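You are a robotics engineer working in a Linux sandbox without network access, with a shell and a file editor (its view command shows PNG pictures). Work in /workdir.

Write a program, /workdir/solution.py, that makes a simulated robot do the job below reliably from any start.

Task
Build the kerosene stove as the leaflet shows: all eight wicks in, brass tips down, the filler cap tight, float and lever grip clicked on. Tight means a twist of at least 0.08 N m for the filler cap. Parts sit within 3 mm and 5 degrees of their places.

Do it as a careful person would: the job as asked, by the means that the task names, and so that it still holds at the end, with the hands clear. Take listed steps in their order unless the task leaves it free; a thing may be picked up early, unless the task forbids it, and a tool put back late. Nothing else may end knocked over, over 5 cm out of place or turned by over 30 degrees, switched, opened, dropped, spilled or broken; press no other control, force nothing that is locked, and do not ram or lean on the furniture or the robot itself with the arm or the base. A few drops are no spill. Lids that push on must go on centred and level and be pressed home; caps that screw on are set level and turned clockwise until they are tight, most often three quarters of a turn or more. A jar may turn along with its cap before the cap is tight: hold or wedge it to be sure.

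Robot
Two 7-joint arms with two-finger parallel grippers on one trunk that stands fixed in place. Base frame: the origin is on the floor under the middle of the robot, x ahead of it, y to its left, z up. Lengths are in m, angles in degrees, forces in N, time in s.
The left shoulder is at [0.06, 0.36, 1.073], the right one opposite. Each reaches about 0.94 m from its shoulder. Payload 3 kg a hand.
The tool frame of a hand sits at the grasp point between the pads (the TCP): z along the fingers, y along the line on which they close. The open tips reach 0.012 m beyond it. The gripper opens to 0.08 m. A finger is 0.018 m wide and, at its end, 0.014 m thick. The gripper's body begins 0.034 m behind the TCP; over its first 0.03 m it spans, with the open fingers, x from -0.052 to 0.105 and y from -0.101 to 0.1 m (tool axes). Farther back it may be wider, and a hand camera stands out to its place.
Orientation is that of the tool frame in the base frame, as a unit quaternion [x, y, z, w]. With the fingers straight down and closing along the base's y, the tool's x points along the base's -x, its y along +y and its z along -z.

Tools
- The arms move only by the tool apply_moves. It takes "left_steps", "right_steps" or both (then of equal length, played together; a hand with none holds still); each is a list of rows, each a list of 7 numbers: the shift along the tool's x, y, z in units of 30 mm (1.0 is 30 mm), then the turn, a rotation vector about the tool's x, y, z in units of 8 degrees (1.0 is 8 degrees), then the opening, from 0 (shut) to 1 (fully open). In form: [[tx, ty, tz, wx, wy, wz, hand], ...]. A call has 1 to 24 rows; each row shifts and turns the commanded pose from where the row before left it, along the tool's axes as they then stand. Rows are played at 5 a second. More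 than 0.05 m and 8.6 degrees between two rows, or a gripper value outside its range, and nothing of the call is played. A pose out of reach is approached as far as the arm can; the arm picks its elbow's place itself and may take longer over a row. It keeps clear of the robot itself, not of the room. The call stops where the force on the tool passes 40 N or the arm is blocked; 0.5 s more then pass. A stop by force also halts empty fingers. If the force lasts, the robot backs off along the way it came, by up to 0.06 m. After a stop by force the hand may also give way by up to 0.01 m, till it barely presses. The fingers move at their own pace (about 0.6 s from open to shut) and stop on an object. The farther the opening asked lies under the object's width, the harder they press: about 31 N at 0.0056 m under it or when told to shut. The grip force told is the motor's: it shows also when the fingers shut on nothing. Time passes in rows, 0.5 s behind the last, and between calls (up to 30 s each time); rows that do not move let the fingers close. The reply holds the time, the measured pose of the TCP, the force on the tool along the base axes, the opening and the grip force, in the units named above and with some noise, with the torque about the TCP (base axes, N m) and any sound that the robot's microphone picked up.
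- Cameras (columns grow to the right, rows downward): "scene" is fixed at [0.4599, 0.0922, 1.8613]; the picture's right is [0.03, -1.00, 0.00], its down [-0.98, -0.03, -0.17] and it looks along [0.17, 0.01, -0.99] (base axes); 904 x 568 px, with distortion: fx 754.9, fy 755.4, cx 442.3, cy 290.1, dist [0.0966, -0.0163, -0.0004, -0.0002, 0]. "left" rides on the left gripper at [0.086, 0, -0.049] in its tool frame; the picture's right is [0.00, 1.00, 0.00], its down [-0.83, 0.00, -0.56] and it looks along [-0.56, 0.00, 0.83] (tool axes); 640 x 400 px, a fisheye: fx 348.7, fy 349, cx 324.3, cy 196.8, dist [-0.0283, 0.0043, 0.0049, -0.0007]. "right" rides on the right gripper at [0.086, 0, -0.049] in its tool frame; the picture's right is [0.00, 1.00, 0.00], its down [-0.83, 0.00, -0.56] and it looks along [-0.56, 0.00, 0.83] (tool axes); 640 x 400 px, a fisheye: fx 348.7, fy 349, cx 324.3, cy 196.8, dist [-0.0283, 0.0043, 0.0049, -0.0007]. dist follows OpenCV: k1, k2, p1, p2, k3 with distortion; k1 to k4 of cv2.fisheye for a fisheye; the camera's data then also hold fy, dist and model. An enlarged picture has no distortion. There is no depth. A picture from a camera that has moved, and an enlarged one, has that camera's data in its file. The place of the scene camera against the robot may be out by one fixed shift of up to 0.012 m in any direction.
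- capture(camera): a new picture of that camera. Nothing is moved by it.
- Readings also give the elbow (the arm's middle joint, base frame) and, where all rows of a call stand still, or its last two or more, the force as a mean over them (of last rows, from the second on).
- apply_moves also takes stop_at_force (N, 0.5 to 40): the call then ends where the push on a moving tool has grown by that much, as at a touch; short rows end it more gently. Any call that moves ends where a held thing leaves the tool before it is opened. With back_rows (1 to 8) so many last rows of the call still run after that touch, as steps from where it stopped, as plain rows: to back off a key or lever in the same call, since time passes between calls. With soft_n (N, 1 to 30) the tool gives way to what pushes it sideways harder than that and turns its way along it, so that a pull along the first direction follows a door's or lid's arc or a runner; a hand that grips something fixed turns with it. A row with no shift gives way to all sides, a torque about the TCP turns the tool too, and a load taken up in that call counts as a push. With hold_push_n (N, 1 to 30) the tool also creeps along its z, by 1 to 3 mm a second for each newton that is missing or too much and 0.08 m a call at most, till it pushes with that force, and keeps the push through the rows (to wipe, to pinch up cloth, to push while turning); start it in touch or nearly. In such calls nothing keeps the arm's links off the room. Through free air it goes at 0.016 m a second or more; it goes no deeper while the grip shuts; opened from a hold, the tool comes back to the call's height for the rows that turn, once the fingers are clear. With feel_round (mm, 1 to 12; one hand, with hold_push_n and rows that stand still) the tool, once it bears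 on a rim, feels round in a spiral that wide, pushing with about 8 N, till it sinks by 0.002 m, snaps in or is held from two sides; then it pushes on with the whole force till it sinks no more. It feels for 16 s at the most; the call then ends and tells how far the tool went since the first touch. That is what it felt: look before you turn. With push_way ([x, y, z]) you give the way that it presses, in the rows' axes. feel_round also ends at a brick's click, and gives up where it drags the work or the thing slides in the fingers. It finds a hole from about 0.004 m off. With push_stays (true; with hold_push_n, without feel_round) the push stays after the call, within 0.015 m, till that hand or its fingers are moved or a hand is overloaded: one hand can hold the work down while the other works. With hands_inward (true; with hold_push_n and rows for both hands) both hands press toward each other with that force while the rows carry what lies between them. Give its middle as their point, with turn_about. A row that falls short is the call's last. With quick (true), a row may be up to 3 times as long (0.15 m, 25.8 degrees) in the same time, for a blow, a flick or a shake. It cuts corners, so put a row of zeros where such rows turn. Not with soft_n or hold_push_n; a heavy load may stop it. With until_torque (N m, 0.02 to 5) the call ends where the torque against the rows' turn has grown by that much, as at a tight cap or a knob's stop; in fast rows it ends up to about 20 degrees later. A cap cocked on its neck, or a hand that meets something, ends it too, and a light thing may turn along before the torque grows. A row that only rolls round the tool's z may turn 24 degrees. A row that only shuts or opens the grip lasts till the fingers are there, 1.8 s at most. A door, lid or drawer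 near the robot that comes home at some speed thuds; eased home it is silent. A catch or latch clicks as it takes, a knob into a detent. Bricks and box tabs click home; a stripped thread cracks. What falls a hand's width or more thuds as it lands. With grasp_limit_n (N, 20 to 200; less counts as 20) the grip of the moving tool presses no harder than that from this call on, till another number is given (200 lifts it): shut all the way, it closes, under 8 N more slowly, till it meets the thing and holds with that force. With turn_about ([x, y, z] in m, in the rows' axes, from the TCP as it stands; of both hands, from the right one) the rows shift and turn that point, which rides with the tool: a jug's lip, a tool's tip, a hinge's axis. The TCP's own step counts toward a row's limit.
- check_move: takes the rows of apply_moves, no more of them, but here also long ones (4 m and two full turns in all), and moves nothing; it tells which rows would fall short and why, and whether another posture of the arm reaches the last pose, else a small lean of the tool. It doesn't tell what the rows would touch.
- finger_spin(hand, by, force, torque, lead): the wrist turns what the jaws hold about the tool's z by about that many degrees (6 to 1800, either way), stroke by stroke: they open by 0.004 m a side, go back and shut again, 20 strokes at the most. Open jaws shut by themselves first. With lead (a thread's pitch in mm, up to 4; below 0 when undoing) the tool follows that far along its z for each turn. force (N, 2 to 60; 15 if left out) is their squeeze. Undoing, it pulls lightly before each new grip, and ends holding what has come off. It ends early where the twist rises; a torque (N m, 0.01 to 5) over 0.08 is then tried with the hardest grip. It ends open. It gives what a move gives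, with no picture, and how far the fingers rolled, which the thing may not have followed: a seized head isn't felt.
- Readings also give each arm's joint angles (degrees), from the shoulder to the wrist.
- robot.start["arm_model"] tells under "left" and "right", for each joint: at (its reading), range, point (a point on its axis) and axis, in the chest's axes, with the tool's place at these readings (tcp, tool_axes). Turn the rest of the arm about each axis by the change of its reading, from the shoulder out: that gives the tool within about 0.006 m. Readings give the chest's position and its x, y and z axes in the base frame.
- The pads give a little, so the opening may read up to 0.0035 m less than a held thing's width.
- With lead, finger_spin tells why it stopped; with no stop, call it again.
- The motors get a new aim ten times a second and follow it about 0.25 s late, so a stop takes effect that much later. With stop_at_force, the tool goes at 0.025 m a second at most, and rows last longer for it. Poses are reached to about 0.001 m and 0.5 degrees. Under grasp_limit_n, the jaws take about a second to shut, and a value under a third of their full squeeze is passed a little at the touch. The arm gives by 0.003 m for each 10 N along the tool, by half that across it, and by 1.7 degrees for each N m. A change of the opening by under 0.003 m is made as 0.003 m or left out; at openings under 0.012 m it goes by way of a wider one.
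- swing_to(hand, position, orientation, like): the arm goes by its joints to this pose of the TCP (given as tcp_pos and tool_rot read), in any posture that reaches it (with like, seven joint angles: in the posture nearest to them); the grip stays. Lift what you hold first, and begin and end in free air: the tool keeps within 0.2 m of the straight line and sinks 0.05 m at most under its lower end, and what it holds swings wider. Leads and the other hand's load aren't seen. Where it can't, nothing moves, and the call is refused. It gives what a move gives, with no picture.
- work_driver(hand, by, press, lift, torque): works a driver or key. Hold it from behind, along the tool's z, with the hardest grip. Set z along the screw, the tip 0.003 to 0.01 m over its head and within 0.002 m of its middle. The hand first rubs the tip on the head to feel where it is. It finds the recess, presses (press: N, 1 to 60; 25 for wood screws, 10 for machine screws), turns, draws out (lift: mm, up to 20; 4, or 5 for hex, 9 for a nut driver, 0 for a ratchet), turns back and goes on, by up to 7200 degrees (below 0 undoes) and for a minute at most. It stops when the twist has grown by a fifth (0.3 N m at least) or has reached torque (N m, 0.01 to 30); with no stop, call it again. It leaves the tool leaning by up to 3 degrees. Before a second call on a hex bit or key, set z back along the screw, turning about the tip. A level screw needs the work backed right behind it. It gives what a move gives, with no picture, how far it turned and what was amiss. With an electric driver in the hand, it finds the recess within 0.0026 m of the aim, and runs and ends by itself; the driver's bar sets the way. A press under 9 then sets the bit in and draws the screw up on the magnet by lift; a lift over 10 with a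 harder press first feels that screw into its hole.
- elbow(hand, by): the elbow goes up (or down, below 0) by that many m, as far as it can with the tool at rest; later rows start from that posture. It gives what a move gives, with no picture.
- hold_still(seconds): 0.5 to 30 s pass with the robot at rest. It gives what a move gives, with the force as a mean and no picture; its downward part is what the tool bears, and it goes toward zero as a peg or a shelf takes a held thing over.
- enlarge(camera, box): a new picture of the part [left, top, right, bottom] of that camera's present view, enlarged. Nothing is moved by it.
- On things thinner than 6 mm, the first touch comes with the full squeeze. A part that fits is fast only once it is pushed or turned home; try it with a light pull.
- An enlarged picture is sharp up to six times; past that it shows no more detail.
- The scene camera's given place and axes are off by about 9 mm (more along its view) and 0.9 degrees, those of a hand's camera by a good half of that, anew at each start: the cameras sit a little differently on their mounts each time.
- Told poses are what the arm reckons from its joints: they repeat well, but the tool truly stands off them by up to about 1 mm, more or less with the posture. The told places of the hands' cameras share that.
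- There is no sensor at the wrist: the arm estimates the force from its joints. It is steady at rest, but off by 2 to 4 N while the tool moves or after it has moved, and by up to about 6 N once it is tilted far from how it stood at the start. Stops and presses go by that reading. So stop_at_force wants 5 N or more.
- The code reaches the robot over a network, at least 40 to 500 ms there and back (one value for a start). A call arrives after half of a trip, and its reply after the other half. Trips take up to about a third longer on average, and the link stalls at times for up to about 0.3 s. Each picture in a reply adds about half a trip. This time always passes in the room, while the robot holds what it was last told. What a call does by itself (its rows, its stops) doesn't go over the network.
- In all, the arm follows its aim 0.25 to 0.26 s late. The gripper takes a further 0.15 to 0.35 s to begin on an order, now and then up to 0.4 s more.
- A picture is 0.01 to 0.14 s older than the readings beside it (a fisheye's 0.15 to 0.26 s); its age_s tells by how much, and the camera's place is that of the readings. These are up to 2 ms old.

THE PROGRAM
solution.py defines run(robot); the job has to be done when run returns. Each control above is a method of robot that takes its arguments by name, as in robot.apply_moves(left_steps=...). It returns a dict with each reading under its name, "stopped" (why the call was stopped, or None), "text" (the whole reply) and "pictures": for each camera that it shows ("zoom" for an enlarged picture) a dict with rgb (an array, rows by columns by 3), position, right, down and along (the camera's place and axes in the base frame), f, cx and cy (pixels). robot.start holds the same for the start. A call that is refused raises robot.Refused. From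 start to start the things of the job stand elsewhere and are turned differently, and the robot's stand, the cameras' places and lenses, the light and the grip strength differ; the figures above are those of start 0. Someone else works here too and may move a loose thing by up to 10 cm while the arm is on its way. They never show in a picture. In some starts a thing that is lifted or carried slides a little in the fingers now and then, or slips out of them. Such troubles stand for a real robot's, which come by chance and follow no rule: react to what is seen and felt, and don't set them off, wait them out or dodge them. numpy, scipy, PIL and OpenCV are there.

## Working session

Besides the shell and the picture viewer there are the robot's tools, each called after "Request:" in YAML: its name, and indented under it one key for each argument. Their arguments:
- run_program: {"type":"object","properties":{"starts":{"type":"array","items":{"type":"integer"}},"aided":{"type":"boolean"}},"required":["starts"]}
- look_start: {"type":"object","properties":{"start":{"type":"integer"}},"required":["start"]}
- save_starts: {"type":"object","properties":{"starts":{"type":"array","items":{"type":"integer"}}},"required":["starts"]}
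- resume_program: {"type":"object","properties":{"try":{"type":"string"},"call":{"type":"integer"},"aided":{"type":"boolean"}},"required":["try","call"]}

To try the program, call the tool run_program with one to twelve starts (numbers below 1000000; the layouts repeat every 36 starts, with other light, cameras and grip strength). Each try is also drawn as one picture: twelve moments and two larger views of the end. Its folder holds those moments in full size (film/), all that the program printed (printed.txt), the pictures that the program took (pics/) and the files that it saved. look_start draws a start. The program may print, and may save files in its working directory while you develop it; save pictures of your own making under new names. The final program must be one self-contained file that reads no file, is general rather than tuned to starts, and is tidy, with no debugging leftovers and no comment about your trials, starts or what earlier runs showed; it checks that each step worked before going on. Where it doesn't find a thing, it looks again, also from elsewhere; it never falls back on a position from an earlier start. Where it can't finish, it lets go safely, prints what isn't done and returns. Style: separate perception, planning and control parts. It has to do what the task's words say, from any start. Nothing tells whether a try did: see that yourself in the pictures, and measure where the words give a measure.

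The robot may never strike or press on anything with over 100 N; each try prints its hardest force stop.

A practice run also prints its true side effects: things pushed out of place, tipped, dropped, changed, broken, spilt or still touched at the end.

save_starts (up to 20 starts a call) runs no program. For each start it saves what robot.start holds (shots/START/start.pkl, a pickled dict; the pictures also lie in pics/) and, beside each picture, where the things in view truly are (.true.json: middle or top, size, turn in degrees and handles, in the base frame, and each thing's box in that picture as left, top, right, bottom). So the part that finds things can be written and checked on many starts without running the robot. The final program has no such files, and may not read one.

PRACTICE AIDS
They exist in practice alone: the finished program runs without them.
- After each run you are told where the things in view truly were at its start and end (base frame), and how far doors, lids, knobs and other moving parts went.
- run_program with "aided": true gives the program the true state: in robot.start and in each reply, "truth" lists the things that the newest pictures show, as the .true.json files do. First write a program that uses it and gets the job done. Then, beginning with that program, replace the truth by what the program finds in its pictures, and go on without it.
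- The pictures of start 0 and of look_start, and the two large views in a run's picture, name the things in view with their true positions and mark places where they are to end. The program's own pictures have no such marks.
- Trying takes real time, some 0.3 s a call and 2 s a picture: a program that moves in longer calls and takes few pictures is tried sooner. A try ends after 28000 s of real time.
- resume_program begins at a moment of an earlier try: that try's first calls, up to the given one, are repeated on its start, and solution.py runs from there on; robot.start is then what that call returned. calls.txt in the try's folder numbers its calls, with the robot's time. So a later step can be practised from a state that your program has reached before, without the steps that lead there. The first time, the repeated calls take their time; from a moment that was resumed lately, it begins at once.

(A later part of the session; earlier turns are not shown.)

```bash
cd /workdir && cat src/g_control.py src/h_lookout.py
```

```text
# ======================================================================================
# Control
# ======================================================================================

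CAP_SQUEEZE, FULL_SQUEEZE = 26, 200         # N; with the first the pads slip on the tight cap before the tank turns
TIGHT = 0.08                                # N m
STRAY = 0.1                                 # how far someone may have moved a loose part
PATIENCE = 30                               # steps in a row that fit no part; a setback counts as three


class Setback(Exception):
    """A step did not work; the job takes stock and tries again."""


class Replan(Exception):
    """A plan turned out not to fit; the job makes another."""


class Arm:
    """One arm with its gripper and camera, and its latest readings."""

    def __init__(self, robot, hand):
        self.robot, self.hand = robot, hand
        self.offset, self.mount = np.zeros(3), np.eye(4)
        self.load = self.grasp = None
        self.clicked = self.swung = False
        self.read(robot.start)
        chest = frame(np.array(robot.start["chest axes"]).T, robot.start["chest position"])
        self.kinematics = Kinematics(robot.start["arm_model"][hand], chest, self.pose)
        self.fisheye = robot.start["pictures"][hand]
        self.lens = inverse(self.pose) @ camera_pose(self.fisheye)
        self.opening = self.width

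    def read(self, reply):
        """Takes over the readings in a reply, and checks the hold on the load by them."""
        def value(name):
            return np.array(reply[f"{self.hand}_{name}"], float)
        self.pose = frame(Rotation.from_quat(value("tool_rot")).as_matrix(), value("tcp_pos") + self.offset)
        self.joints, self.width = value("joint angles"), float(value("gripper_width"))
        self.force, self.torque = value("wrist_force"), value("torque")
        self.fell_short = any("out of reach" in key for key in reply)
        self.stopped = reply["stopped"] or self.fell_short and "out of reach"
        self.clicked |= any(sound in str(reply.get("heard")) for sound in ("snap", "click"))
        self.settled = False
        if self.load:
            self.load.pose = self.pose @ inverse(self.grasp)
            self.check_hold()

    def rows(self, poses, start=None):
        poses = np.array([self.pose if start is None else start, *poses])
        steps = untwist(inverse(poses[:-1]) @ poses[1:]) / np.repeat([0.03, np.radians(8)], 3)
        return [[*map(float, step), float(np.clip(self.opening / FULL_WIDTH, 0, 1))] for step in steps]

    def can_follow(self, poses):
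        reply = self.robot.check_move(**{self.hand + "_steps": self.rows(poses[::-(len(poses) // 24 + 1)][::-1])})
        return not any("fall short" in key for key in reply)

    def follow(self, poses, start=None, **options):
        """Moves the tool through the poses; False if it was stopped on the way."""
        rows = self.rows(poses, start)
        for first in range(0, len(rows), 24):
            self.read(self.robot.apply_moves(**{self.hand + "_steps": rows[first:first + 24]}, **options))
            if self.stopped:
                return False
        return True

    def glide(self, goal, pace=STEADY, **options):
        return self.follow(paced(straight(self.pose, goal), pace), **options)

    def swing(self, pose, joints):
        self.read(self.robot.swing_to(hand=self.hand, position=pose[:3, 3].tolist(), like=joints.tolist(),
                                      orientation=Rotation.from_matrix(pose[:3, :3]).as_quat().tolist()))

    def set_jaws(self, opening, **options):
        self.opening = opening
        self.follow([self.pose], **options)

    def holds(self, part, grasp):
        """Whether the opening is what it is with that part held so."""
        return -3.5 * MM < self.width - thickness(part, grasp) < 2.5 * MM

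    def check_hold(self):
        """Tells whether the load is still between the pads as it was."""
        part = self.load
        if "left the tool" in str(self.stopped) or self.width < 1 * MM and not self.holds(part, self.grasp):
            self.load = None
            part.lose()
            raise Setback(f"the {part.name} has slipped out of the fingers")
        if not (self.swung or self.holds(part, self.grasp)):
            self.swung = True
            raise Setback(f"the {part.name} has turned in the fingers")

    def cargo(self):
        """Points all over the load in the tool frame, and wherever it may be if it has swung in the fingers."""
        points = carry(inverse(self.grasp), self.load.shape.skin(6 * MM)) if self.load else np.zeros((0, 3))
        if self.swung:
            nod, roll = grid(*[np.arange(-90, 91, 22.5)] * 2)
            points = np.vstack([points, *carry(turn("y", nod) @ turn("x", roll), points[::29])])
        return points

    def settle(self):
        if not self.settled:
            self.read(self.robot.hold_still(seconds=0.5))
            self.settled = True

    def look(self, target, radius):
        """A view of the ball of that radius about the target, or None if it lies outside the camera's picture."""
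        self.settle()
        local = carry(inverse(self.pose @ self.lens @ self.mount), target)
        off_axis, (rows, columns) = np.arctan2(np.hypot(*local[:2]), local[2]), self.fisheye["rgb"].shape[:2]
        bent = off_axis * (1 + np.dot(self.fisheye["dist"], off_axis ** np.arange(2, 10, 2)))
        middle = np.array([self.fisheye["cx"], self.fisheye["cy"]]) + self.fisheye["f"] * bent * unit(local[:2])
        half = self.fisheye["f"] * np.arctan(radius / np.linalg.norm(local))
        box = np.clip([middle - half, middle + half], 0, [columns, rows]).round().astype(int)
        if off_axis > 1.3 or np.any(box[1] - box[0] < max(0.7 * half, 12)):
            return None
        picture = self.robot.enlarge(camera=self.hand, box=box.ravel().tolist())["pictures"]["zoom"]
        return View(picture, self.pose, self.lens, self.mount, self.width)


class Mover:
    """Takes the arms from place to place, one at a time, while the other rests out of the way."""

    def __init__(self, arms, planner):
        self.arms, self.planner = arms, planner

    def rest(self, arm):
        """Takes an arm to its resting place and unwinds its joints there."""
        goal = rest_pose(arm.hand)
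        arrived = np.linalg.norm((arm.pose - goal)[:3, 3]) < 0.02 \
            or self.drive(arm, self.planner.route(arm, goal, STRAY) or self.planner.route(arm, goal))
        if not arrived:
            arm.glide(raised(arm.pose, max(goal[2, 3] - arm.pose[2, 3], 0)))
        joints = arm.kinematics.solve(goal[None])[0][0]
        if not arrived or np.abs(arm.joints - joints).max() > 30:
            arm.swing(goal, joints)
        if not arm.load and arm.opening < FULL_WIDTH:
            arm.set_jaws(FULL_WIDTH)

    def travel(self, arm, goal, onward=None, opening=None):
        """Takes an arm to the goal, in a posture from which it also reaches the pose `onward`."""
        for other in self.arms:
            if other is not arm:
                self.rest(other)
        beyond = [] if onward is None else [straight(goal, onward)]
        for _ in range(2):
            if opening is not None:
                arm.set_jaws(opening)
            for stray in (STRAY, 0):
                route = self.planner.route(arm, goal, stray)
                if route and arm.can_follow(np.vstack([paced(way, FAST) for way in (*route, *beyond) if way])):
                    if self.drive(arm, route):
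                        return
                    break
            self.rest(arm)
        self.planner.shunned.append((arm, goal if onward is None else onward))
        raise Replan(f"the {arm.hand} arm cannot get there")

    def drive(self, arm, route):
        """Follows a route; False if the joints run out on the way."""
        if route is None:
            raise Setback(f"the {arm.hand} arm has no free way")
        for way, pace, guard in zip(route, (STEADY, FAST, STEADY), ({}, {}, {"stop_at_force": 15} if arm.load else {})):
            ends = way(np.array([0.0, 1.0])) if way else None
            if way and np.abs(ends[1] - ends[0]).max() > 1 * MM and not arm.follow(paced(way, pace), ends[0], **guard):
                if arm.fell_short:
                    return False
                raise Setback(f"the {arm.hand} arm was stopped: {arm.stopped}")
        return True


class Lookout:
    """Takes the cameras to where they see what is wanted, and keeps the scene up to date."""

    def __init__(self, scene, planner, mover):
        self.scene, self.planner, self.mover, self.arms = scene, planner, mover, mover.arms

    def go_and_see(self, target, distance, angle, arms=None, unlike=(), ignored=()):
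        """Brings a camera to bear on the target; gives its arm, or None if no hand gets there."""
        for _ in range(3):
            option = self.planner.viewpoint(target, distance, angle, arms, unlike, ignored)
            if option is None:
                break
            try:
                self.mover.travel(option.arm, option.pose)
                return option.arm
            except Replan:
                continue
        return None

    def find_tank(self):
        """Looks down on the table from one place after another till the tank shows."""
        for arm, y in zip(self.arms[::-1] * 2, (-0.05, 0.05, -0.3, 0.3)):
            self.mover.travel(arm, shift(0.47, y, 1.18) @ hand_down(180, 14))
            for middle in green_rings(arm.look(carry(arm.pose @ arm.lens, 0.45 * UP), 0.4)):
                view = arm.look(middle, 0.15)
                pose = view and find_tank(view)
                if pose is not None:
                    return pose
        raise Setback("the tank is not to be seen")

    def calibrate(self, arm):
        """Finds out how an arm's camera sits, from the fingers and from the tank; gives the tank's pose."""
        arm.mount = np.eye(4)
        arm.set_jaws(FULL_WIDTH)
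        centre, views, sightings, tcp = self.scene.tank.pose[:3, 3], [], [], None
        for angle in (35, 35, 5, 25, 40, 15):
            if self.go_and_see(centre + 0.1 * UP, 0.25, angle, [arm], [unit(centre + 0.1 * UP - v.eye) for v in views]):
                view = arm.look(centre + 0.06 * UP, 0.125)
                pose = fit_tank(view, self.scene.tank.pose)
                if score([view], TANK, pose) > 0.4:
                    views.append(view)
                    sightings.append(pose)
                if tcp is None:
                    tcp = find_tcp(arm.look(arm.pose[:3, 3], 0.07))
            if len(views) >= 3:
                mount, tank, miss = calibrate(arm.lens, views, sightings, tcp)
                DBG("calibrated", arm.hand, mount, tank, miss, tcp)
                if miss < 1.5 * MM:
                    arm.mount = mount
                    return tank
        raise Setback(f"the {arm.hand} camera gives no steady view of the tank")

    def get_bearings(self):
        """Finds the tank, and makes both arms and their cameras agree on where it is."""
        scene = self.scene
        scene.tank.pose, scene.unseen = None, min(arm.pose[2, 3] for arm in self.arms) - 0.06
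        scene.tank.pose = self.find_tank()
        scene.unseen = scene.floor + TALLEST
        scene.tank.pose = self.calibrate(self.arms[1])
        offset = (scene.tank.pose - self.calibrate(self.arms[0]))[:3, 3]
        if np.linalg.norm(offset) > 4 * MM:
            raise Setback("the arms disagree on where the tank is")
        self.arms[0].offset += offset

    def survey(self, angle):
        """Views of the whole mat from above."""
        views, centre = [], self.scene.tank.pose[:3, 3] + [-0.07, 0, 0]
        for y in (0.12, 0.36, -0.12, -0.36):
            arm = self.go_and_see(centre + [0, y, 0], 0.44, angle, [self.arms[int(y < 0)]], ignored=self.scene.things())
            if arm:
                views += [arm.look(centre + [0, aim, 0], 0.23) for aim in (y - 0.24, y, y + 0.24) if abs(aim) < 0.4]
        return [view for view in views if view]

    def face(self, part, point, angle=30, unlike=()):
        """Brings a camera near a part that is about a point; gives its arm, or None."""
        return self.go_and_see(point, 0.16 + 1.6 * part.shape.size, angle, unlike=unlike, ignored=[part])

    def close_views(self, part, point):
        """Views of a thing from near by and from different sides."""
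        views = []
        for angle in (42, 42, 30) if part.kind.cues else (30, 30):
            arm = self.face(part, point, angle, [unit(point - view.eye) for view in views])
            view = arm and arm.look(point, 1.1 * part.shape.size + 0.016)
            if view:
                views.append(view)
        return views

    def inspect(self, part, point):
        """Finds how a small part or a wick lies that has its mark near a point; False if it is not there."""
        scene, views = self.scene, self.close_views(part, point)
        DBG("views", part.name, [v.index for v in views])
        if part.shape is WICK:
            tips = [point, *scene.spots(views, part)[:2]]
            return scene.choose(views, part, [p for tip in tips for p in wick_poses(views, tip, scene.floor, 2)], 0.45)
        return scene.choose(views, part, any_poses(views, part.shape, point, scene.floor, scene.bodies(part), 6), 0.5)

    def find_again(self, part):
        """Looks how a part has come to lie that was set down or pushed."""
        if part.kind.cues:
            found = self.inspect(part, part.mark)
        else:
            views = self.close_views(part, part.middle)
            found = self.scene.choose(views, part, [part.pose], 0.45) or self.scene.find(views, part)
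        if not found:
            raise Setback(f"the {part.name} is not where it was left")

    def take_stock(self):
        """Finds all that is loose on the table, as far as it is not where it was."""
        scene, views = self.scene, []
        scene.presume_placed()
        loose = [part for part in scene.parts if not scene.over_seat(part)]
        loose.sort(key=lambda part: (part.small, len(part.kind.cues), -part.shape.radius))
        large = [scene.mat, scene.rack, *(part for part in loose if not part.kind.cues)]
        for angle in (0, 25):
            scene.unseen = scene.floor + TALLEST
            views += self.survey(angle)
            if scene.score(views, scene.tank, scene.tank.pose) < 0.5 and not scene.find_tank_again(views):
                missing = [scene.tank.name]
                continue
            for thing in (scene.rack, *loose):
                DBG("  stock", thing.name, thing.pose is not None and scene.score(views, thing, thing.pose))
                if thing.pose is not None and scene.score(views, thing, thing.pose) < 0.42:
                    thing.lose()
            if scene.rack.pose is not None:
                scene.rack.pose = scene.fit(views, scene.rack, scene.rack.pose)
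            for thing in (scene.mat, scene.rack, *loose):
                if thing.pose is None and not thing.small:
                    scene.find(views, thing)
            if all(thing.pose is not None for thing in large):
                scene.unseen = None
                for part in loose:
                    if part.pose is None and (part.small or angle or part.last_seen is not None):
                        any(self.inspect(part, spot) for spot in scene.spots(views, part))
            missing = [thing.name for thing in (scene.mat, scene.rack, *loose) if thing.pose is None]
            if not missing:
                return
        raise Setback("not to be seen: " + ", ".join(missing))

    def confirm(self, arm, part):
        """Checks from over a part that it still lies as it did; gives the small move that it has made."""
        view = arm.look(part.middle, 1.15 * part.shape.size + 0.008)
        pose, value = self.scene.follow([view], part, 5) if view else (None, 0)
        DBG("confirm", part, pose, value)
        if value < 0.4:
            part.lose()
            self.planner.shunned.append((arm, arm.pose))
            raise Setback(f"the {part.name} is no longer where it was")
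        moved, before, part.pose = pose @ inverse(part.pose), part.middle, pose
        if np.linalg.norm(part.middle - before) > 2.5 * MM:
            raise Replan(f"the {part.name} has shifted")
        return moved

    def confirm_tank(self, arm, seat):
        """Checks from over a seat where the tank is; where loose parts hide it, the resting hand checks."""
        scene = self.scene
        aims = (seat[:3, 3] + scene.tank.middle) / 2, seat[:3, 3], scene.tank.middle + 0.06 * UP
        view = next(filter(None, (arm.look(aim, 0.11) for aim in aims)), None)
        if view and scene.shows_tank(view):
            pose, value = scene.follow([view], scene.tank, 8)
            DBG("tank", scene.tank, pose, value)
            if value > 0.35:
                return scene.move_tank(pose)
        elif self.from_rest(arm):
            return
        self.planner.shunned.append((arm, arm.pose))
        raise Setback("the tank is no longer where it was")

    def from_rest(self, arm):
        """The view of the tank from the hand that rests while this arm works; None if it doesn't show the tank."""
        view = self.arms[arm is self.arms[0]].look(self.scene.tank.middle + 0.02 * UP, 0.13)
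        if view:
            view.hidden_by += [(fingers(arm.width), arm.pose), (PALM, arm.pose), (WRIST, arm.pose)]
        return view if view and self.scene.register(view) else None

    def both_views(self, arm, point, radius):
        """Views of a point near the tank from the working hand and from the resting one."""
        own, wide = arm.look(point, radius), self.from_rest(arm)
        near = wide and self.arms[arm is self.arms[0]].look(point, radius)
        if near:
            near.pose, near.hidden_by = frame(near.pose[:3, :3], wide.eye), wide.hidden_by
        return [view for view in (own, near) if view]

    def check_load(self, arm):
        """Measures how the held part sits in the fingers."""
        part = arm.load
        views = self.both_views(arm, part.middle, 1.1 * part.shape.size + 0.008)
        pose, value = self.scene.in_hand(views, part, arm.pose)
        DBG("held", part, pose, value, len(views))
        if value < 0.35:
            arm.swung = True
            raise Setback(f"the {part.name} is not in the fingers as it should be")
        part.pose, arm.grasp = pose, inverse(pose) @ arm.pose

    def check_seat(self, arm, part, highest):
        """Measures where a part has come to rest on its seat; gives its offset from that, and its lean."""
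        seat = self.scene.seat(part)
        self.confirm_tank(arm, seat)
        seat = self.scene.seat(part)
        middle = carry(seat, part.shape.middle)
        views = self.both_views(arm, middle + highest / 2 * UP, 1.1 * part.shape.size + highest / 2)
        pose, value = self.scene.on_seat(views, part, highest)
        DBG("seat", part, pose, value, len(views))
        if value < 0.4:
            part.lose()
            part.last_seen = None
            raise Setback(f"the {part.name} is not on its seat")
        part.pose = pose
        return part.middle - middle, lean(pose)
```

```bash
cd /workdir && cat src/d_scene.py; sed -n 148,162p src/f_planner.py
```

```text
def slides(span, step, rise=(0,)):
    """Level shifts in a square grid (mm), at each of the rises."""
    way = np.arange(-span, span + step / 2, step)
    return shift(*np.array(grid(way, way, rise)) * MM)


def about(point, moves):
    """Moves about a point, as moves in the base frame."""
    return frame(position=point) @ moves @ frame(position=-point)


def green_rings(view):
    """Where the middle of the tank would be for each of the largest green patches in a view."""
    redness = view.tinted((1, 1, 1))[..., 1] * GRAIN
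    green = cv2.morphologyEx(np.uint8(redness < -0.12), cv2.MORPH_CLOSE, np.ones((7, 7)))
    outlines, middles = cv2.findContours(green, cv2.RETR_EXTERNAL, cv2.CHAIN_APPROX_NONE)[0], []
    for hull in sorted(map(cv2.convexHull, outlines), key=cv2.contourArea)[:-4:-1]:
        rays = view.rays(hull[:, 0].astype(float))
        span = max(angle_between(rays[:, None], rays).max(), 1)
        distance = TANK.solids[0].radius / np.sin(np.radians(span / 2))
        middles.append(view.eye + distance * view.rays(np.array(cv2.minAreaRect(hull)[0])))
    return middles


def find_tank(view):
    """The tank's pose in a view that it mostly fills, or None."""
    for middle in green_rings(view)[:1]:
        pose = fit_tank(view, frame(position=middle - 30 * MM * UP))
        if score([view], TANK, pose) > 0.3:
            return pose
    return None


def fit_tank(view, pose):
    """The tank's pose in one view from a rough one, whichever way it is turned."""
    way = unit(carry(pose, TANK.middle) - view.eye)
    for span, step, depths in ((33, 3, np.arange(-45, 46, 9)), (5, 1, (-8, -4, 0, 4, 8))):
        moves = frame(position=np.outer(depths, way) * MM)[:, None] @ slides(span, step)
        pose = best_move([view], TANK, pose, moves.reshape(-1, 4, 4), (0.8 + 0.4 * step) * MM)
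    pose = refine([view], TANK, pose, (9, 9, 9, 1, 1, 0), (3, 2))
    pose = best_move([view], TANK, pose, about(pose[:3, 3], turn("z", np.arange(0, 360, 1.5))), 0.8 * MM)
    return refine([view], TANK, pose, (9, 9, 9, 2, 2, 2), (2, 1.5, 1, 1, 0.7))


def find_tcp(view):
    """Where a view of the open fingers has the point between their pads, in the camera's frame; or None."""
    view.hidden_by = []
    pose = best_move([view], PADS, view.tool, slides(12, 1.2, np.arange(-12, 12.1, 1.2)), 0.7 * MM)
    pose = refine([view], PADS, pose, (3, 3, 3, 0.7, 0.7, 0.7), (1.5, 1, 0.7, 0.5))
    return carry(inverse(view.pose), pose[:3, 3]) if score([view], PADS, pose) > 0.5 else None


def calibrate(lens, views, sightings, tcp):
    """How a camera really sits on its mount, the tank's pose, and how far the views are still at odds.

    `sightings` are the tank's pose as each view has it, `tcp` is what find_tcp gave."""
    marks = np.array([[*polar(0.06, a), 0.075] for a in range(0, 360, 90)])
    seen = [carry(inverse(v.pose) @ pose, marks) for v, pose in zip(views, sightings)]

    def tank_pose(numbers):
        return shift(*numbers[6:9]) @ turn("z", numbers[9])

    def misses(numbers):
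        mount = twist(numbers[:6])
        off = [carry(v.told @ mount, s) - carry(tank_pose(numbers), marks) for v, s in zip(views, seen)]
        pads = np.zeros(3) if tcp is None else 4 * carry(lens @ mount, tcp)
        return np.concatenate([np.ravel(off) / MM, pads / MM, numbers[:3] / (8 * MM), numbers[3:6] / 0.015])

    fit = least_squares(misses, [0, 0, 0, 0, 0, 0, *sightings[0][:3, 3], heading(sightings[0])], x_scale="jac")
    return twist(fit.x[:6]), tank_pose(fit.x), np.abs(fit.fun[:-9]).max() * MM


def level_plane(centre, height, cell, behind):
    """A grid of points over the table, from its front to some way behind the centre."""
    xs, ys = np.arange(-0.29, behind, cell), np.arange(-0.6, 0.6, cell)
    return np.stack(np.broadcast_arrays(xs[:, None], ys, height), -1) + centre


def peaks(values, count, apart):
    """The places of the highest peaks of a map."""
    tops = np.argwhere(values == cv2.dilate(values, np.ones((2 * apart + 1, 2 * apart + 1))))
    return [tuple(top) for top in tops[np.argsort(-values[tuple(tops.T)])[:count]]]


def outline_places(views, shape, yaws, centre, count):
    """The upright poses, turned by one of the yaws, at which a shape's outline from above shows best."""
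    cell = 2 * MM
    points, tangents = shape.edges(50 * UP, cell)
    height = np.median(points[:, 2])
    level = np.abs(points[:, 2] - height) < 3 * MM
    plane = level_plane(centre, height, cell, 0.25)
    field, seen_by = np.zeros((2,) + plane.shape[:2], np.float32), np.zeros(plane.shape[:2], np.float32)
    for view in views:
        seen = view.shows(plane.reshape(-1, 3)).reshape(seen_by.shape)
        if seen.any():
            seen_by += seen
            for layer, way in zip(field, unit(np.array([[1.0, 0, 0], [1, 1, 0]]))):
                layer[seen] += edge_support(view, shape.tint, plane[seen], way, view.blur(plane[seen], 0.8 * cell))
    field /= np.maximum(seen_by, 1)
    half = int(np.linalg.norm(points[level, :2], axis=1).max() / cell) + 1
    best, best_yaw = np.full(seen_by.shape, -np.inf), np.zeros(seen_by.shape)
    for yaw in yaws:
        cells = np.round(carry(turn("z", yaw), points[level])[:, :2] / cell).astype(int) + half
        twice = 2 * (np.arctan2(tangents[level, 1], tangents[level, 0]) + np.radians(yaw))
        kernels = np.zeros((2, 2 * half + 1, 2 * half + 1), np.float32)
        np.add.at(kernels, (slice(None), *cells.T), [np.cos(twice), np.sin(twice)])
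        match = sum(cv2.filter2D(f, -1, k, borderType=cv2.BORDER_CONSTANT) for f, k in zip(field, kernels))
        best, best_yaw = np.maximum(best, match), np.where(match > best, yaw, best_yaw)
    return [shift(*plane[top][:2], centre[2]) @ turn("z", best_yaw[top]) for top in peaks(best, count, 5)]


def spot_places(views, cues, centre, others, count):
    """The points at which a small spot stands out best in all the cues, where the views see past the others."""
    plane = level_plane(centre, 0.01, 2.5 * MM, 0.13)
    total, seen_by = np.zeros(plane.shape[:2] + (len(cues),), np.float32), np.zeros(plane.shape[:2], np.float32)
    ends = np.int32(np.round(polar(9, np.arange(0, 180, 15)))).T
    bars = [cv2.line(np.zeros((19, 19), np.uint8), (9 - x, 9 - y), (9 + x, 9 + y), 1) for x, y in ends.tolist()]
    for view in views:
        seen = view.shows(plane.reshape(-1, 3), others).reshape(seen_by.shape)
        seen = cv2.erode(np.uint8(seen), np.ones((3, 3))) > 0
        seen_by += seen
        colours = view.colours(view.project(plane))
        for k, cue in enumerate(cues):
            values = colours @ np.float32(cue)
            lows = [np.where(seen, cv2.erode(np.where(seen, values, 9), bar), -9) for bar in bars]
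            around = np.max([cv2.dilate(low, bar) for low, bar in zip(lows, bars)], 0)
            total[..., k] += cv2.GaussianBlur(np.where(seen, values - around, 0) ** 2, (0, 0), 2)
    spots = np.prod(total / (cv2.GaussianBlur(seen_by, (0, 0), 2)[..., None] + 0.5), 2)
    return [plane[top] for top in peaks(spots, count, 6)]


def wick_poses(views, point, floor, count):
    """The likeliest poses of a wick with its tip on the floor near a point, by its white streak in the views."""
    x, y, tilt, yaw = grid(*[(-4 * MM, 0, 4 * MM)] * 2, np.arange(18, 97, 3), np.arange(0, 360, 2))
    tips, axes = np.stack([x, y, 0 * x], 1) + [*point[:2], floor + WICK.radius], direction(tilt, yaw)
    streaks = np.zeros(len(axes))
    for view in views:
        aside = 6.5 * MM * unit(np.cross(tips - view.eye, axes))
        for length in np.linspace(0.01, 0.085, 12):
            pixels = view.project(tips + length * axes + np.multiply.outer((-1, 0, 1), aside))
            left, middle, right = view.colours(pixels) @ np.float32(WHITE)
            streaks += np.clip(middle - np.maximum(left, right), 0, 0.15) * view.frames(pixels[1])
    best = np.argsort(-streaks)[:2000]
    return [with_axis(tips[k] - 4 * MM * axes[k], axes[k]) for k in best[spread(axes[best], 0.1, count)]]


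ANY_AXES = [direction(tilt, yaw)
            for tilt, count in ((0, 1), (20, 8), (40, 14), (65, 14), (93, 22), (120, 10), (150, 8), (180, 1))
            for yaw in np.arange(count) * 360 / count]


def any_poses(views, shape, point, floor, others, count):
    """The likeliest poses of a small thing that lies any way up near a point, on or just under the floor's height."""
    moves, skin, found = slides(10.5, 1.5, (-10.5, -7, -3.5, 0)), shape.skin(), []
    for axis in ANY_AXES:
        pose = with_axis([*point[:2], floor], axis) @ frame(position=-shape.middle)
        pose = raised(pose, floor - carry(pose, skin)[:, 2].min())
        values = evidence(views, shape, pose, moves, 1.0 * MM, others)
        found.append((values.max(), moves[np.argmax(values)] @ pose))
    return [pose for _, pose in sorted(found, key=lambda entry: -entry[0])[:count]]


class Thing:
    """Something on the table, and where it was last seen."""

    def __init__(self, name, shape, kind=None, seat=None):
        self.name, self.shape, self.kind, self.seat = name, shape, kind, seat
        self.small = bool(kind and kind.colour)
        self.round = bool(kind and not kind.sides)
        self.pose = self.last_seen = None
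        self.placed = self.fitted = False       # thought to be on its seat; made sure of

    @property
    def middle(self):
        return carry(self.pose, self.shape.middle)

    @property
    def mark(self):
        """The point by which it is found: its middle, or a wick's tip."""
        return carry(self.pose, 4 * MM * UP) if self.shape is WICK else self.middle

    @property
    def lying(self):
        return lean(self.pose) > (15 if self.shape is WICK else 60)

    def lose(self):
        """Notes that the thing is not where it was thought to be."""
        if self.pose is not None:
            self.last_seen, self.pose, self.placed = self.middle, None, False


class Scene:
    """What is known of the things on the table."""

    def __init__(self):
        self.tank, self.rack, self.mat = Thing("tank", TANK), Thing("wick block", RACK), Thing("mat", MAT)
        self.parts = [Thing(kind.name, kind.shape, kind, seat) for kind in KINDS for seat in kind.seats]
        self.unseen = None

    @property
    def floor(self):
        """The height of the mat's top."""
        return self.tank.pose[2, 3]

    def things(self, *left_out):
        return [t for t in (self.tank, self.rack, *self.parts) if t.pose is not None and t not in left_out]

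    def stove(self):
        """The tank and the parts that are on their seats."""
        return [self.tank, *[part for part in self.parts if part.placed]]

    def bodies(self, *left_out):
        return [(t.shape, t.pose) for t in self.things(*left_out)]

    def seat(self, part):
        """The pose in which a part belongs."""
        seat = self.tank.pose @ part.seat
        for carrier in self.parts:
            if carrier.name == part.kind.carrier and carrier.fitted:
                seat[:2, 3] = carry(carrier.pose, carrier.shape.height * UP)[:2]
        return seat

    def move_tank(self, pose):
        """Notes a new pose of the tank, which takes along what sits on it."""
        for part in self.parts:
            if part.placed:
                part.pose = pose @ inverse(self.tank.pose) @ part.pose
        self.tank.pose = pose

    def over_seat(self, part):
        """Whether a part is over its seat, or was when it was last seen."""
        point = part.last_seen if part.pose is None else part.middle
        return point is not None and np.linalg.norm(point[:2] - self.seat(part)[:2, 3]) < 0.02

    def presume_placed(self):
        """Takes the parts that were lost over their seats to be on them, till they have been looked for there."""
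        for part in self.parts:
            if part.pose is None and self.over_seat(part):
                part.pose, part.placed = self.seat(part), True

    def ground(self):
        """The mat and the table as pillars, or the height up to which things may stand that are not yet seen."""
        if self.unseen is not None:
            return np.array([[0, 0, 0, 2, 2, 0, 0, self.unseen]])
        return np.vstack([MAT.pillars(self.mat.pose), [0, 0, 0, 2, 2, 0, 0, self.floor - MAT_THICKNESS]])

    def obstacles(self, *left_out):
        """All that stands on the ground as pillars, with the room behind the mat in which the leaflet leans."""
        pillars = [shape.pillars(pose) for shape, pose in self.bodies(*left_out)]
        if self.tank.pose is not None:
            mat = shift(-0.055) @ frame(position=self.tank.pose[:3, 3]) if self.mat.pose is None else self.mat.pose
            pillars.append(LEAFLET_ROOM.pillars(mat))
        return np.vstack([np.zeros((1, 8)), *pillars])

    def strays(self, distance, *left_out):
        """Pillars over all places that the loose parts would take if they were moved by some distance."""
        return [[*t.middle[:2], 0, 0, 0, 0, t.shape.radius + distance, t.shape.pillars(t.pose)[:, 7].max()]
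                for t in self.things(self.tank, self.rack, *left_out)
                if distance and not t.placed and t.shape is not WICK]

    def pillars(self, *left_out):
        return np.vstack([self.ground(), self.obstacles(*left_out)])

    def score(self, views, thing, pose):
        return score(views, thing.shape, pose, self.bodies(thing))

    def fit(self, views, thing, pose):
        """The pose of a thing near a rough one; upright and on the mat where the views come close to that."""
        shape, others, spin = thing.shape, self.bodies(thing), 0 if thing.round else 5
        if thing.kind is None or shape is WICK and lean(pose) < 1:
            pose = best_move(views, shape, pose, slides(3, 1), 0.8 * MM, others)
            return refine(views, shape, pose, (3, 3, 0, 0, 0, spin), (2, 1.5, 1, 1), others)
        if not thing.round:
            turns = about(pose[:3, 3], turn("z", np.arange(0, 360 / thing.kind.sides, 2)))
            pose = best_move(views, shape, pose, turns, 2 * MM, others)
        tilt, reaches = (15, (2, 1.5, 1.5, 1, 1, 0.7, 0.5)) if thing.small else (5, (5, 4, 3, 2, 2, 1.5, 1, 1))
        anchor = pose @ shift(z=0.7 * shape.height)
        pose = refine(views, shape, pose, (5, 5, 5, tilt, tilt, spin), reaches, others, anchor)
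        if lean(pose) < 15:
            upright = shift(*carry(pose, shape.middle)[:2], self.floor) @ turn("z", heading(pose))
            upright = refine(views, shape, upright, (3, 3, 0, 0, 0, spin), (1.5, 1, 0.7), others)
            if self.score(views, thing, upright) > self.score(views, thing, pose) - 0.05:
                return upright
        return pose

    def has_colour(self, views, part, pose):
        """Whether what the views show at a pose is more like this small part in colour than like the others."""
        points = carry(pose, part.shape.solids[0].skin(4 * MM))
        colours = [view.colours(view.project(points[view.shows(points, self.bodies(part))])) for view in views]
        colours = np.vstack([np.zeros((1, 3)), *colours])[:, 1:]
        return part.kind is min((kind for kind in KINDS if kind.colour),
                                key=lambda kind: np.linalg.norm(np.median(colours, 0) - kind.colour))

    def choose(self, views, thing, poses, least):
        """Gives a thing the fitted pose that the views bear out best, or None if no score reaches `least`."""
        poses = [self.fit(views, thing, pose) for pose in poses]
        scores = [self.score(views, thing, pose) * (not thing.small or self.has_colour(views, thing, pose))
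                  for pose in poses]
        thing.lose()
        if max(scores, default=0) >= least:
            thing.pose = poses[np.argmax(scores)]
        DBG(thing, scores, poses)
        return thing.pose is not None

    def find(self, views, thing):
        """Looks for one of the larger things all over the table, or for a wick in its block."""
        centre, shape = self.tank.pose[:3, 3], thing.shape
        if thing is self.mat:
            return self.choose(views, thing, outline_places(views, shape, np.arange(-12, 12.1, 0.5), centre, 1), 0.4)
        if shape is WICK:
            poses = [self.rack.pose @ place(at, 0) for at in RACK_HOLES if self.rack.pose is not None]
        else:
            poses = outline_places(views, shape, np.arange(0, 180, 4) if thing is self.rack else [0], centre, 6)
        poses = [pose for pose in poses if all(np.linalg.norm((pose - t.pose)[:2, 3]) > max(t.shape.radius, 0.015)
                                               for t in self.things(thing, self.rack))]
        if shape is WICK:
            return any(self.choose(views, thing, [pose], 0.35) for pose in poses)
        return self.choose(views, thing, poses, 0.45)

    def find_tank_again(self, views):
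        """Looks for the tank all over the table; False if it isn't seen."""
        poses = []
        for pose in outline_places(views, TANK, [0], self.tank.pose[:3, 3], 3):
            pose = best_move(views, TANK, pose, about(pose[:3, 3], turn("z", np.arange(0, 360, 1.5))), 1 * MM)
            poses.append(refine(views, TANK, pose, (3, 3, 0, 0, 0, 3), (3, 2, 1.5, 1)))
        scores = [score(views, TANK, pose) for pose in poses]
        DBG("tank again", np.array(scores))
        if max(scores) > 0.35:
            self.move_tank(poses[np.argmax(scores)])
        return max(scores) > 0.35

    def spots(self, views, part):
        """The likeliest points for a small part, or for the tip of a wick."""
        spots = spot_places(views, part.kind.cues, self.tank.pose[:3, 3], self.bodies(part), 6)
        taken = [other.mark for other in self.things(part, self.tank, self.rack) if other.kind.cues]
        spots = [spot for spot in spots if all(np.linalg.norm(spot - mark) > 0.017 for mark in taken)]
        return spots[:2] + ([part.last_seen] if part.small and part.last_seen is not None else []) + spots[2:4]

    def follow(self, views, thing, span):
        """The pose of a thing that has at most slid `span` mm since it was last seen, and its score."""
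        shape, others = thing.shape, self.bodies(thing)
        spin = 0 if thing.round and lean(thing.pose) < 10 else 2
        pose = best_move(views, shape, thing.pose, slides(span, 1), 0.8 * MM, others)
        anchor = frame(position=thing.middle)
        pose = refine(views, shape, pose, (2, 2, 0, 0, 0, spin), (1.5, 1, 0.7, 0.5), others, anchor)
        return pose, self.score(views, thing, pose)

    def shows_tank(self, view):
        """Whether a view sees enough of the tank's rim past the hand and the loose parts."""
        rim = carry(self.tank.pose, np.array([[*polar(0.095, angle), 0.052] for angle in range(0, 360, 15)]))
        return view.shows(rim, self.bodies(*self.stove())).mean() > 0.15

    def register(self, view):
        """Shifts a view from afar so that it has the tank where the tank is; False if it doesn't show the tank."""
        others = self.bodies(self.tank)
        pose = best_move([view], TANK, self.tank.pose, slides(6, 1), 1 * MM, others)
        pose = refine([view], TANK, pose, (2, 2, 2, 0, 0, 0), (2, 1.5, 1, 0.7), others)
        shown = self.score([view], self.tank, pose) > 0.35
        view.pose = frame(position=(self.tank.pose - pose)[:3, 3]) @ view.pose
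        return shown

    def likeliest(self, views, part, poses):
        """The first of some poses unless a later one is clearly borne out better, and its score."""
        scores = [self.score(views, part, pose) for pose in poses]
        best = np.argmax(scores - 0.04 * np.arange(len(poses)))
        DBG("  likeliest", np.array(scores))
        return poses[best], scores[best]

    def in_hand(self, views, part, tool):
        """The pose of a part that may have slid or swung between the pads, and its score."""
        shape, others, pads = part.shape, self.bodies(part), tool @ shift(z=PAD_MIDDLE)
        droop = 5 if part.kind.wall else 1
        freedom = np.array([2, 0.3, 2, droop, 4, droop / 2])
        reaches = (3, 2, 1.5, 1, 1, 0.7) if part.kind.wall else (1.5, 1, 1, 0.7, 0.5)
        along, out, swing, sag = grid(np.arange(-8, 8.1, 2), np.arange(-4, 12.1, 2), np.arange(-24, 24.1, 2),
                                      np.arange(-8, 8.1, 2) if part.kind.wall else [0])
        slips = pads @ shift(along * MM, 0, out * MM) @ turn("y", swing) @ turn("x", sag) @ inverse(pads)
        slipped = best_move(views, shape, part.pose, slips, 1.2 * MM, others)
        return self.likeliest(views, part, [refine(views, shape, pose, share * freedom, reaches, others, pads)
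                                            for pose, share in ((part.pose, 0.15), (part.pose, 1), (slipped, 1))])

    def on_seat(self, views, part, highest):
        """The pose of a part that was let go on its seat and may stand up to `highest` over it, and its score."""
        shape, others, seat, moves = part.shape, self.bodies(part), self.seat(part), slides(2, 1)
        poses = raised(seat, np.arange(0, highest, 1.5 * MM))
        values = np.array([evidence(views, shape, pose, moves, 0.6 * MM, others) for pose in poses])
        rises = [0, *{top[0] for top in peaks(values.max(1, keepdims=True), 3, 1)} - {0}]
        poses = [moves[np.argmax(values[rise])] @ poses[rise] for rise in rises]
        freedom = (1.5, 1.5, 1.5, 2, 2, 0 if part.round else 2)
        return self.likeliest(views, part, [refine(views, shape, pose, freedom, (1.5, 1, 1, 0.7), others,
                                                   pose @ shift(z=0.7 * shape.height)) for pose in poses])


def DBG(*a):
    pass
        other = np.vstack([b for a, b in self.resting.items() if a is not arm])
        apart = np.linalg.norm(bones[:, :, None] - other, axis=3).min((1, 2))
        total = costs[usable] + strain + np.abs(angles - (arm.joints if joints is None else joints)).max(1) / 250
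        total[(apart < 0.24) | (clearance(bones[:, :8], self.scene.pillars(), 0.1) < 0.08)] = np.inf
        best = np.argmin(total)
        if not np.isfinite(total[best]):
            return None
        return Option(total[best], arm, poses[usable[best]], angles[best], usable[best])

    def viewpoint(self, target, distance, angle, arms=None, unlike=(), ignored=()):
        """A pose from which a camera sees the target `angle` degrees off the vertical, and not from the ways
        in `unlike`; None if no hand can."""
        yaw, tilt, aside = grid(np.arange(0, 360, 15), (34, 22, 10, -2, -14), (-18, -6, 6))
        options = []
        for arm in arms or self.arms:
```

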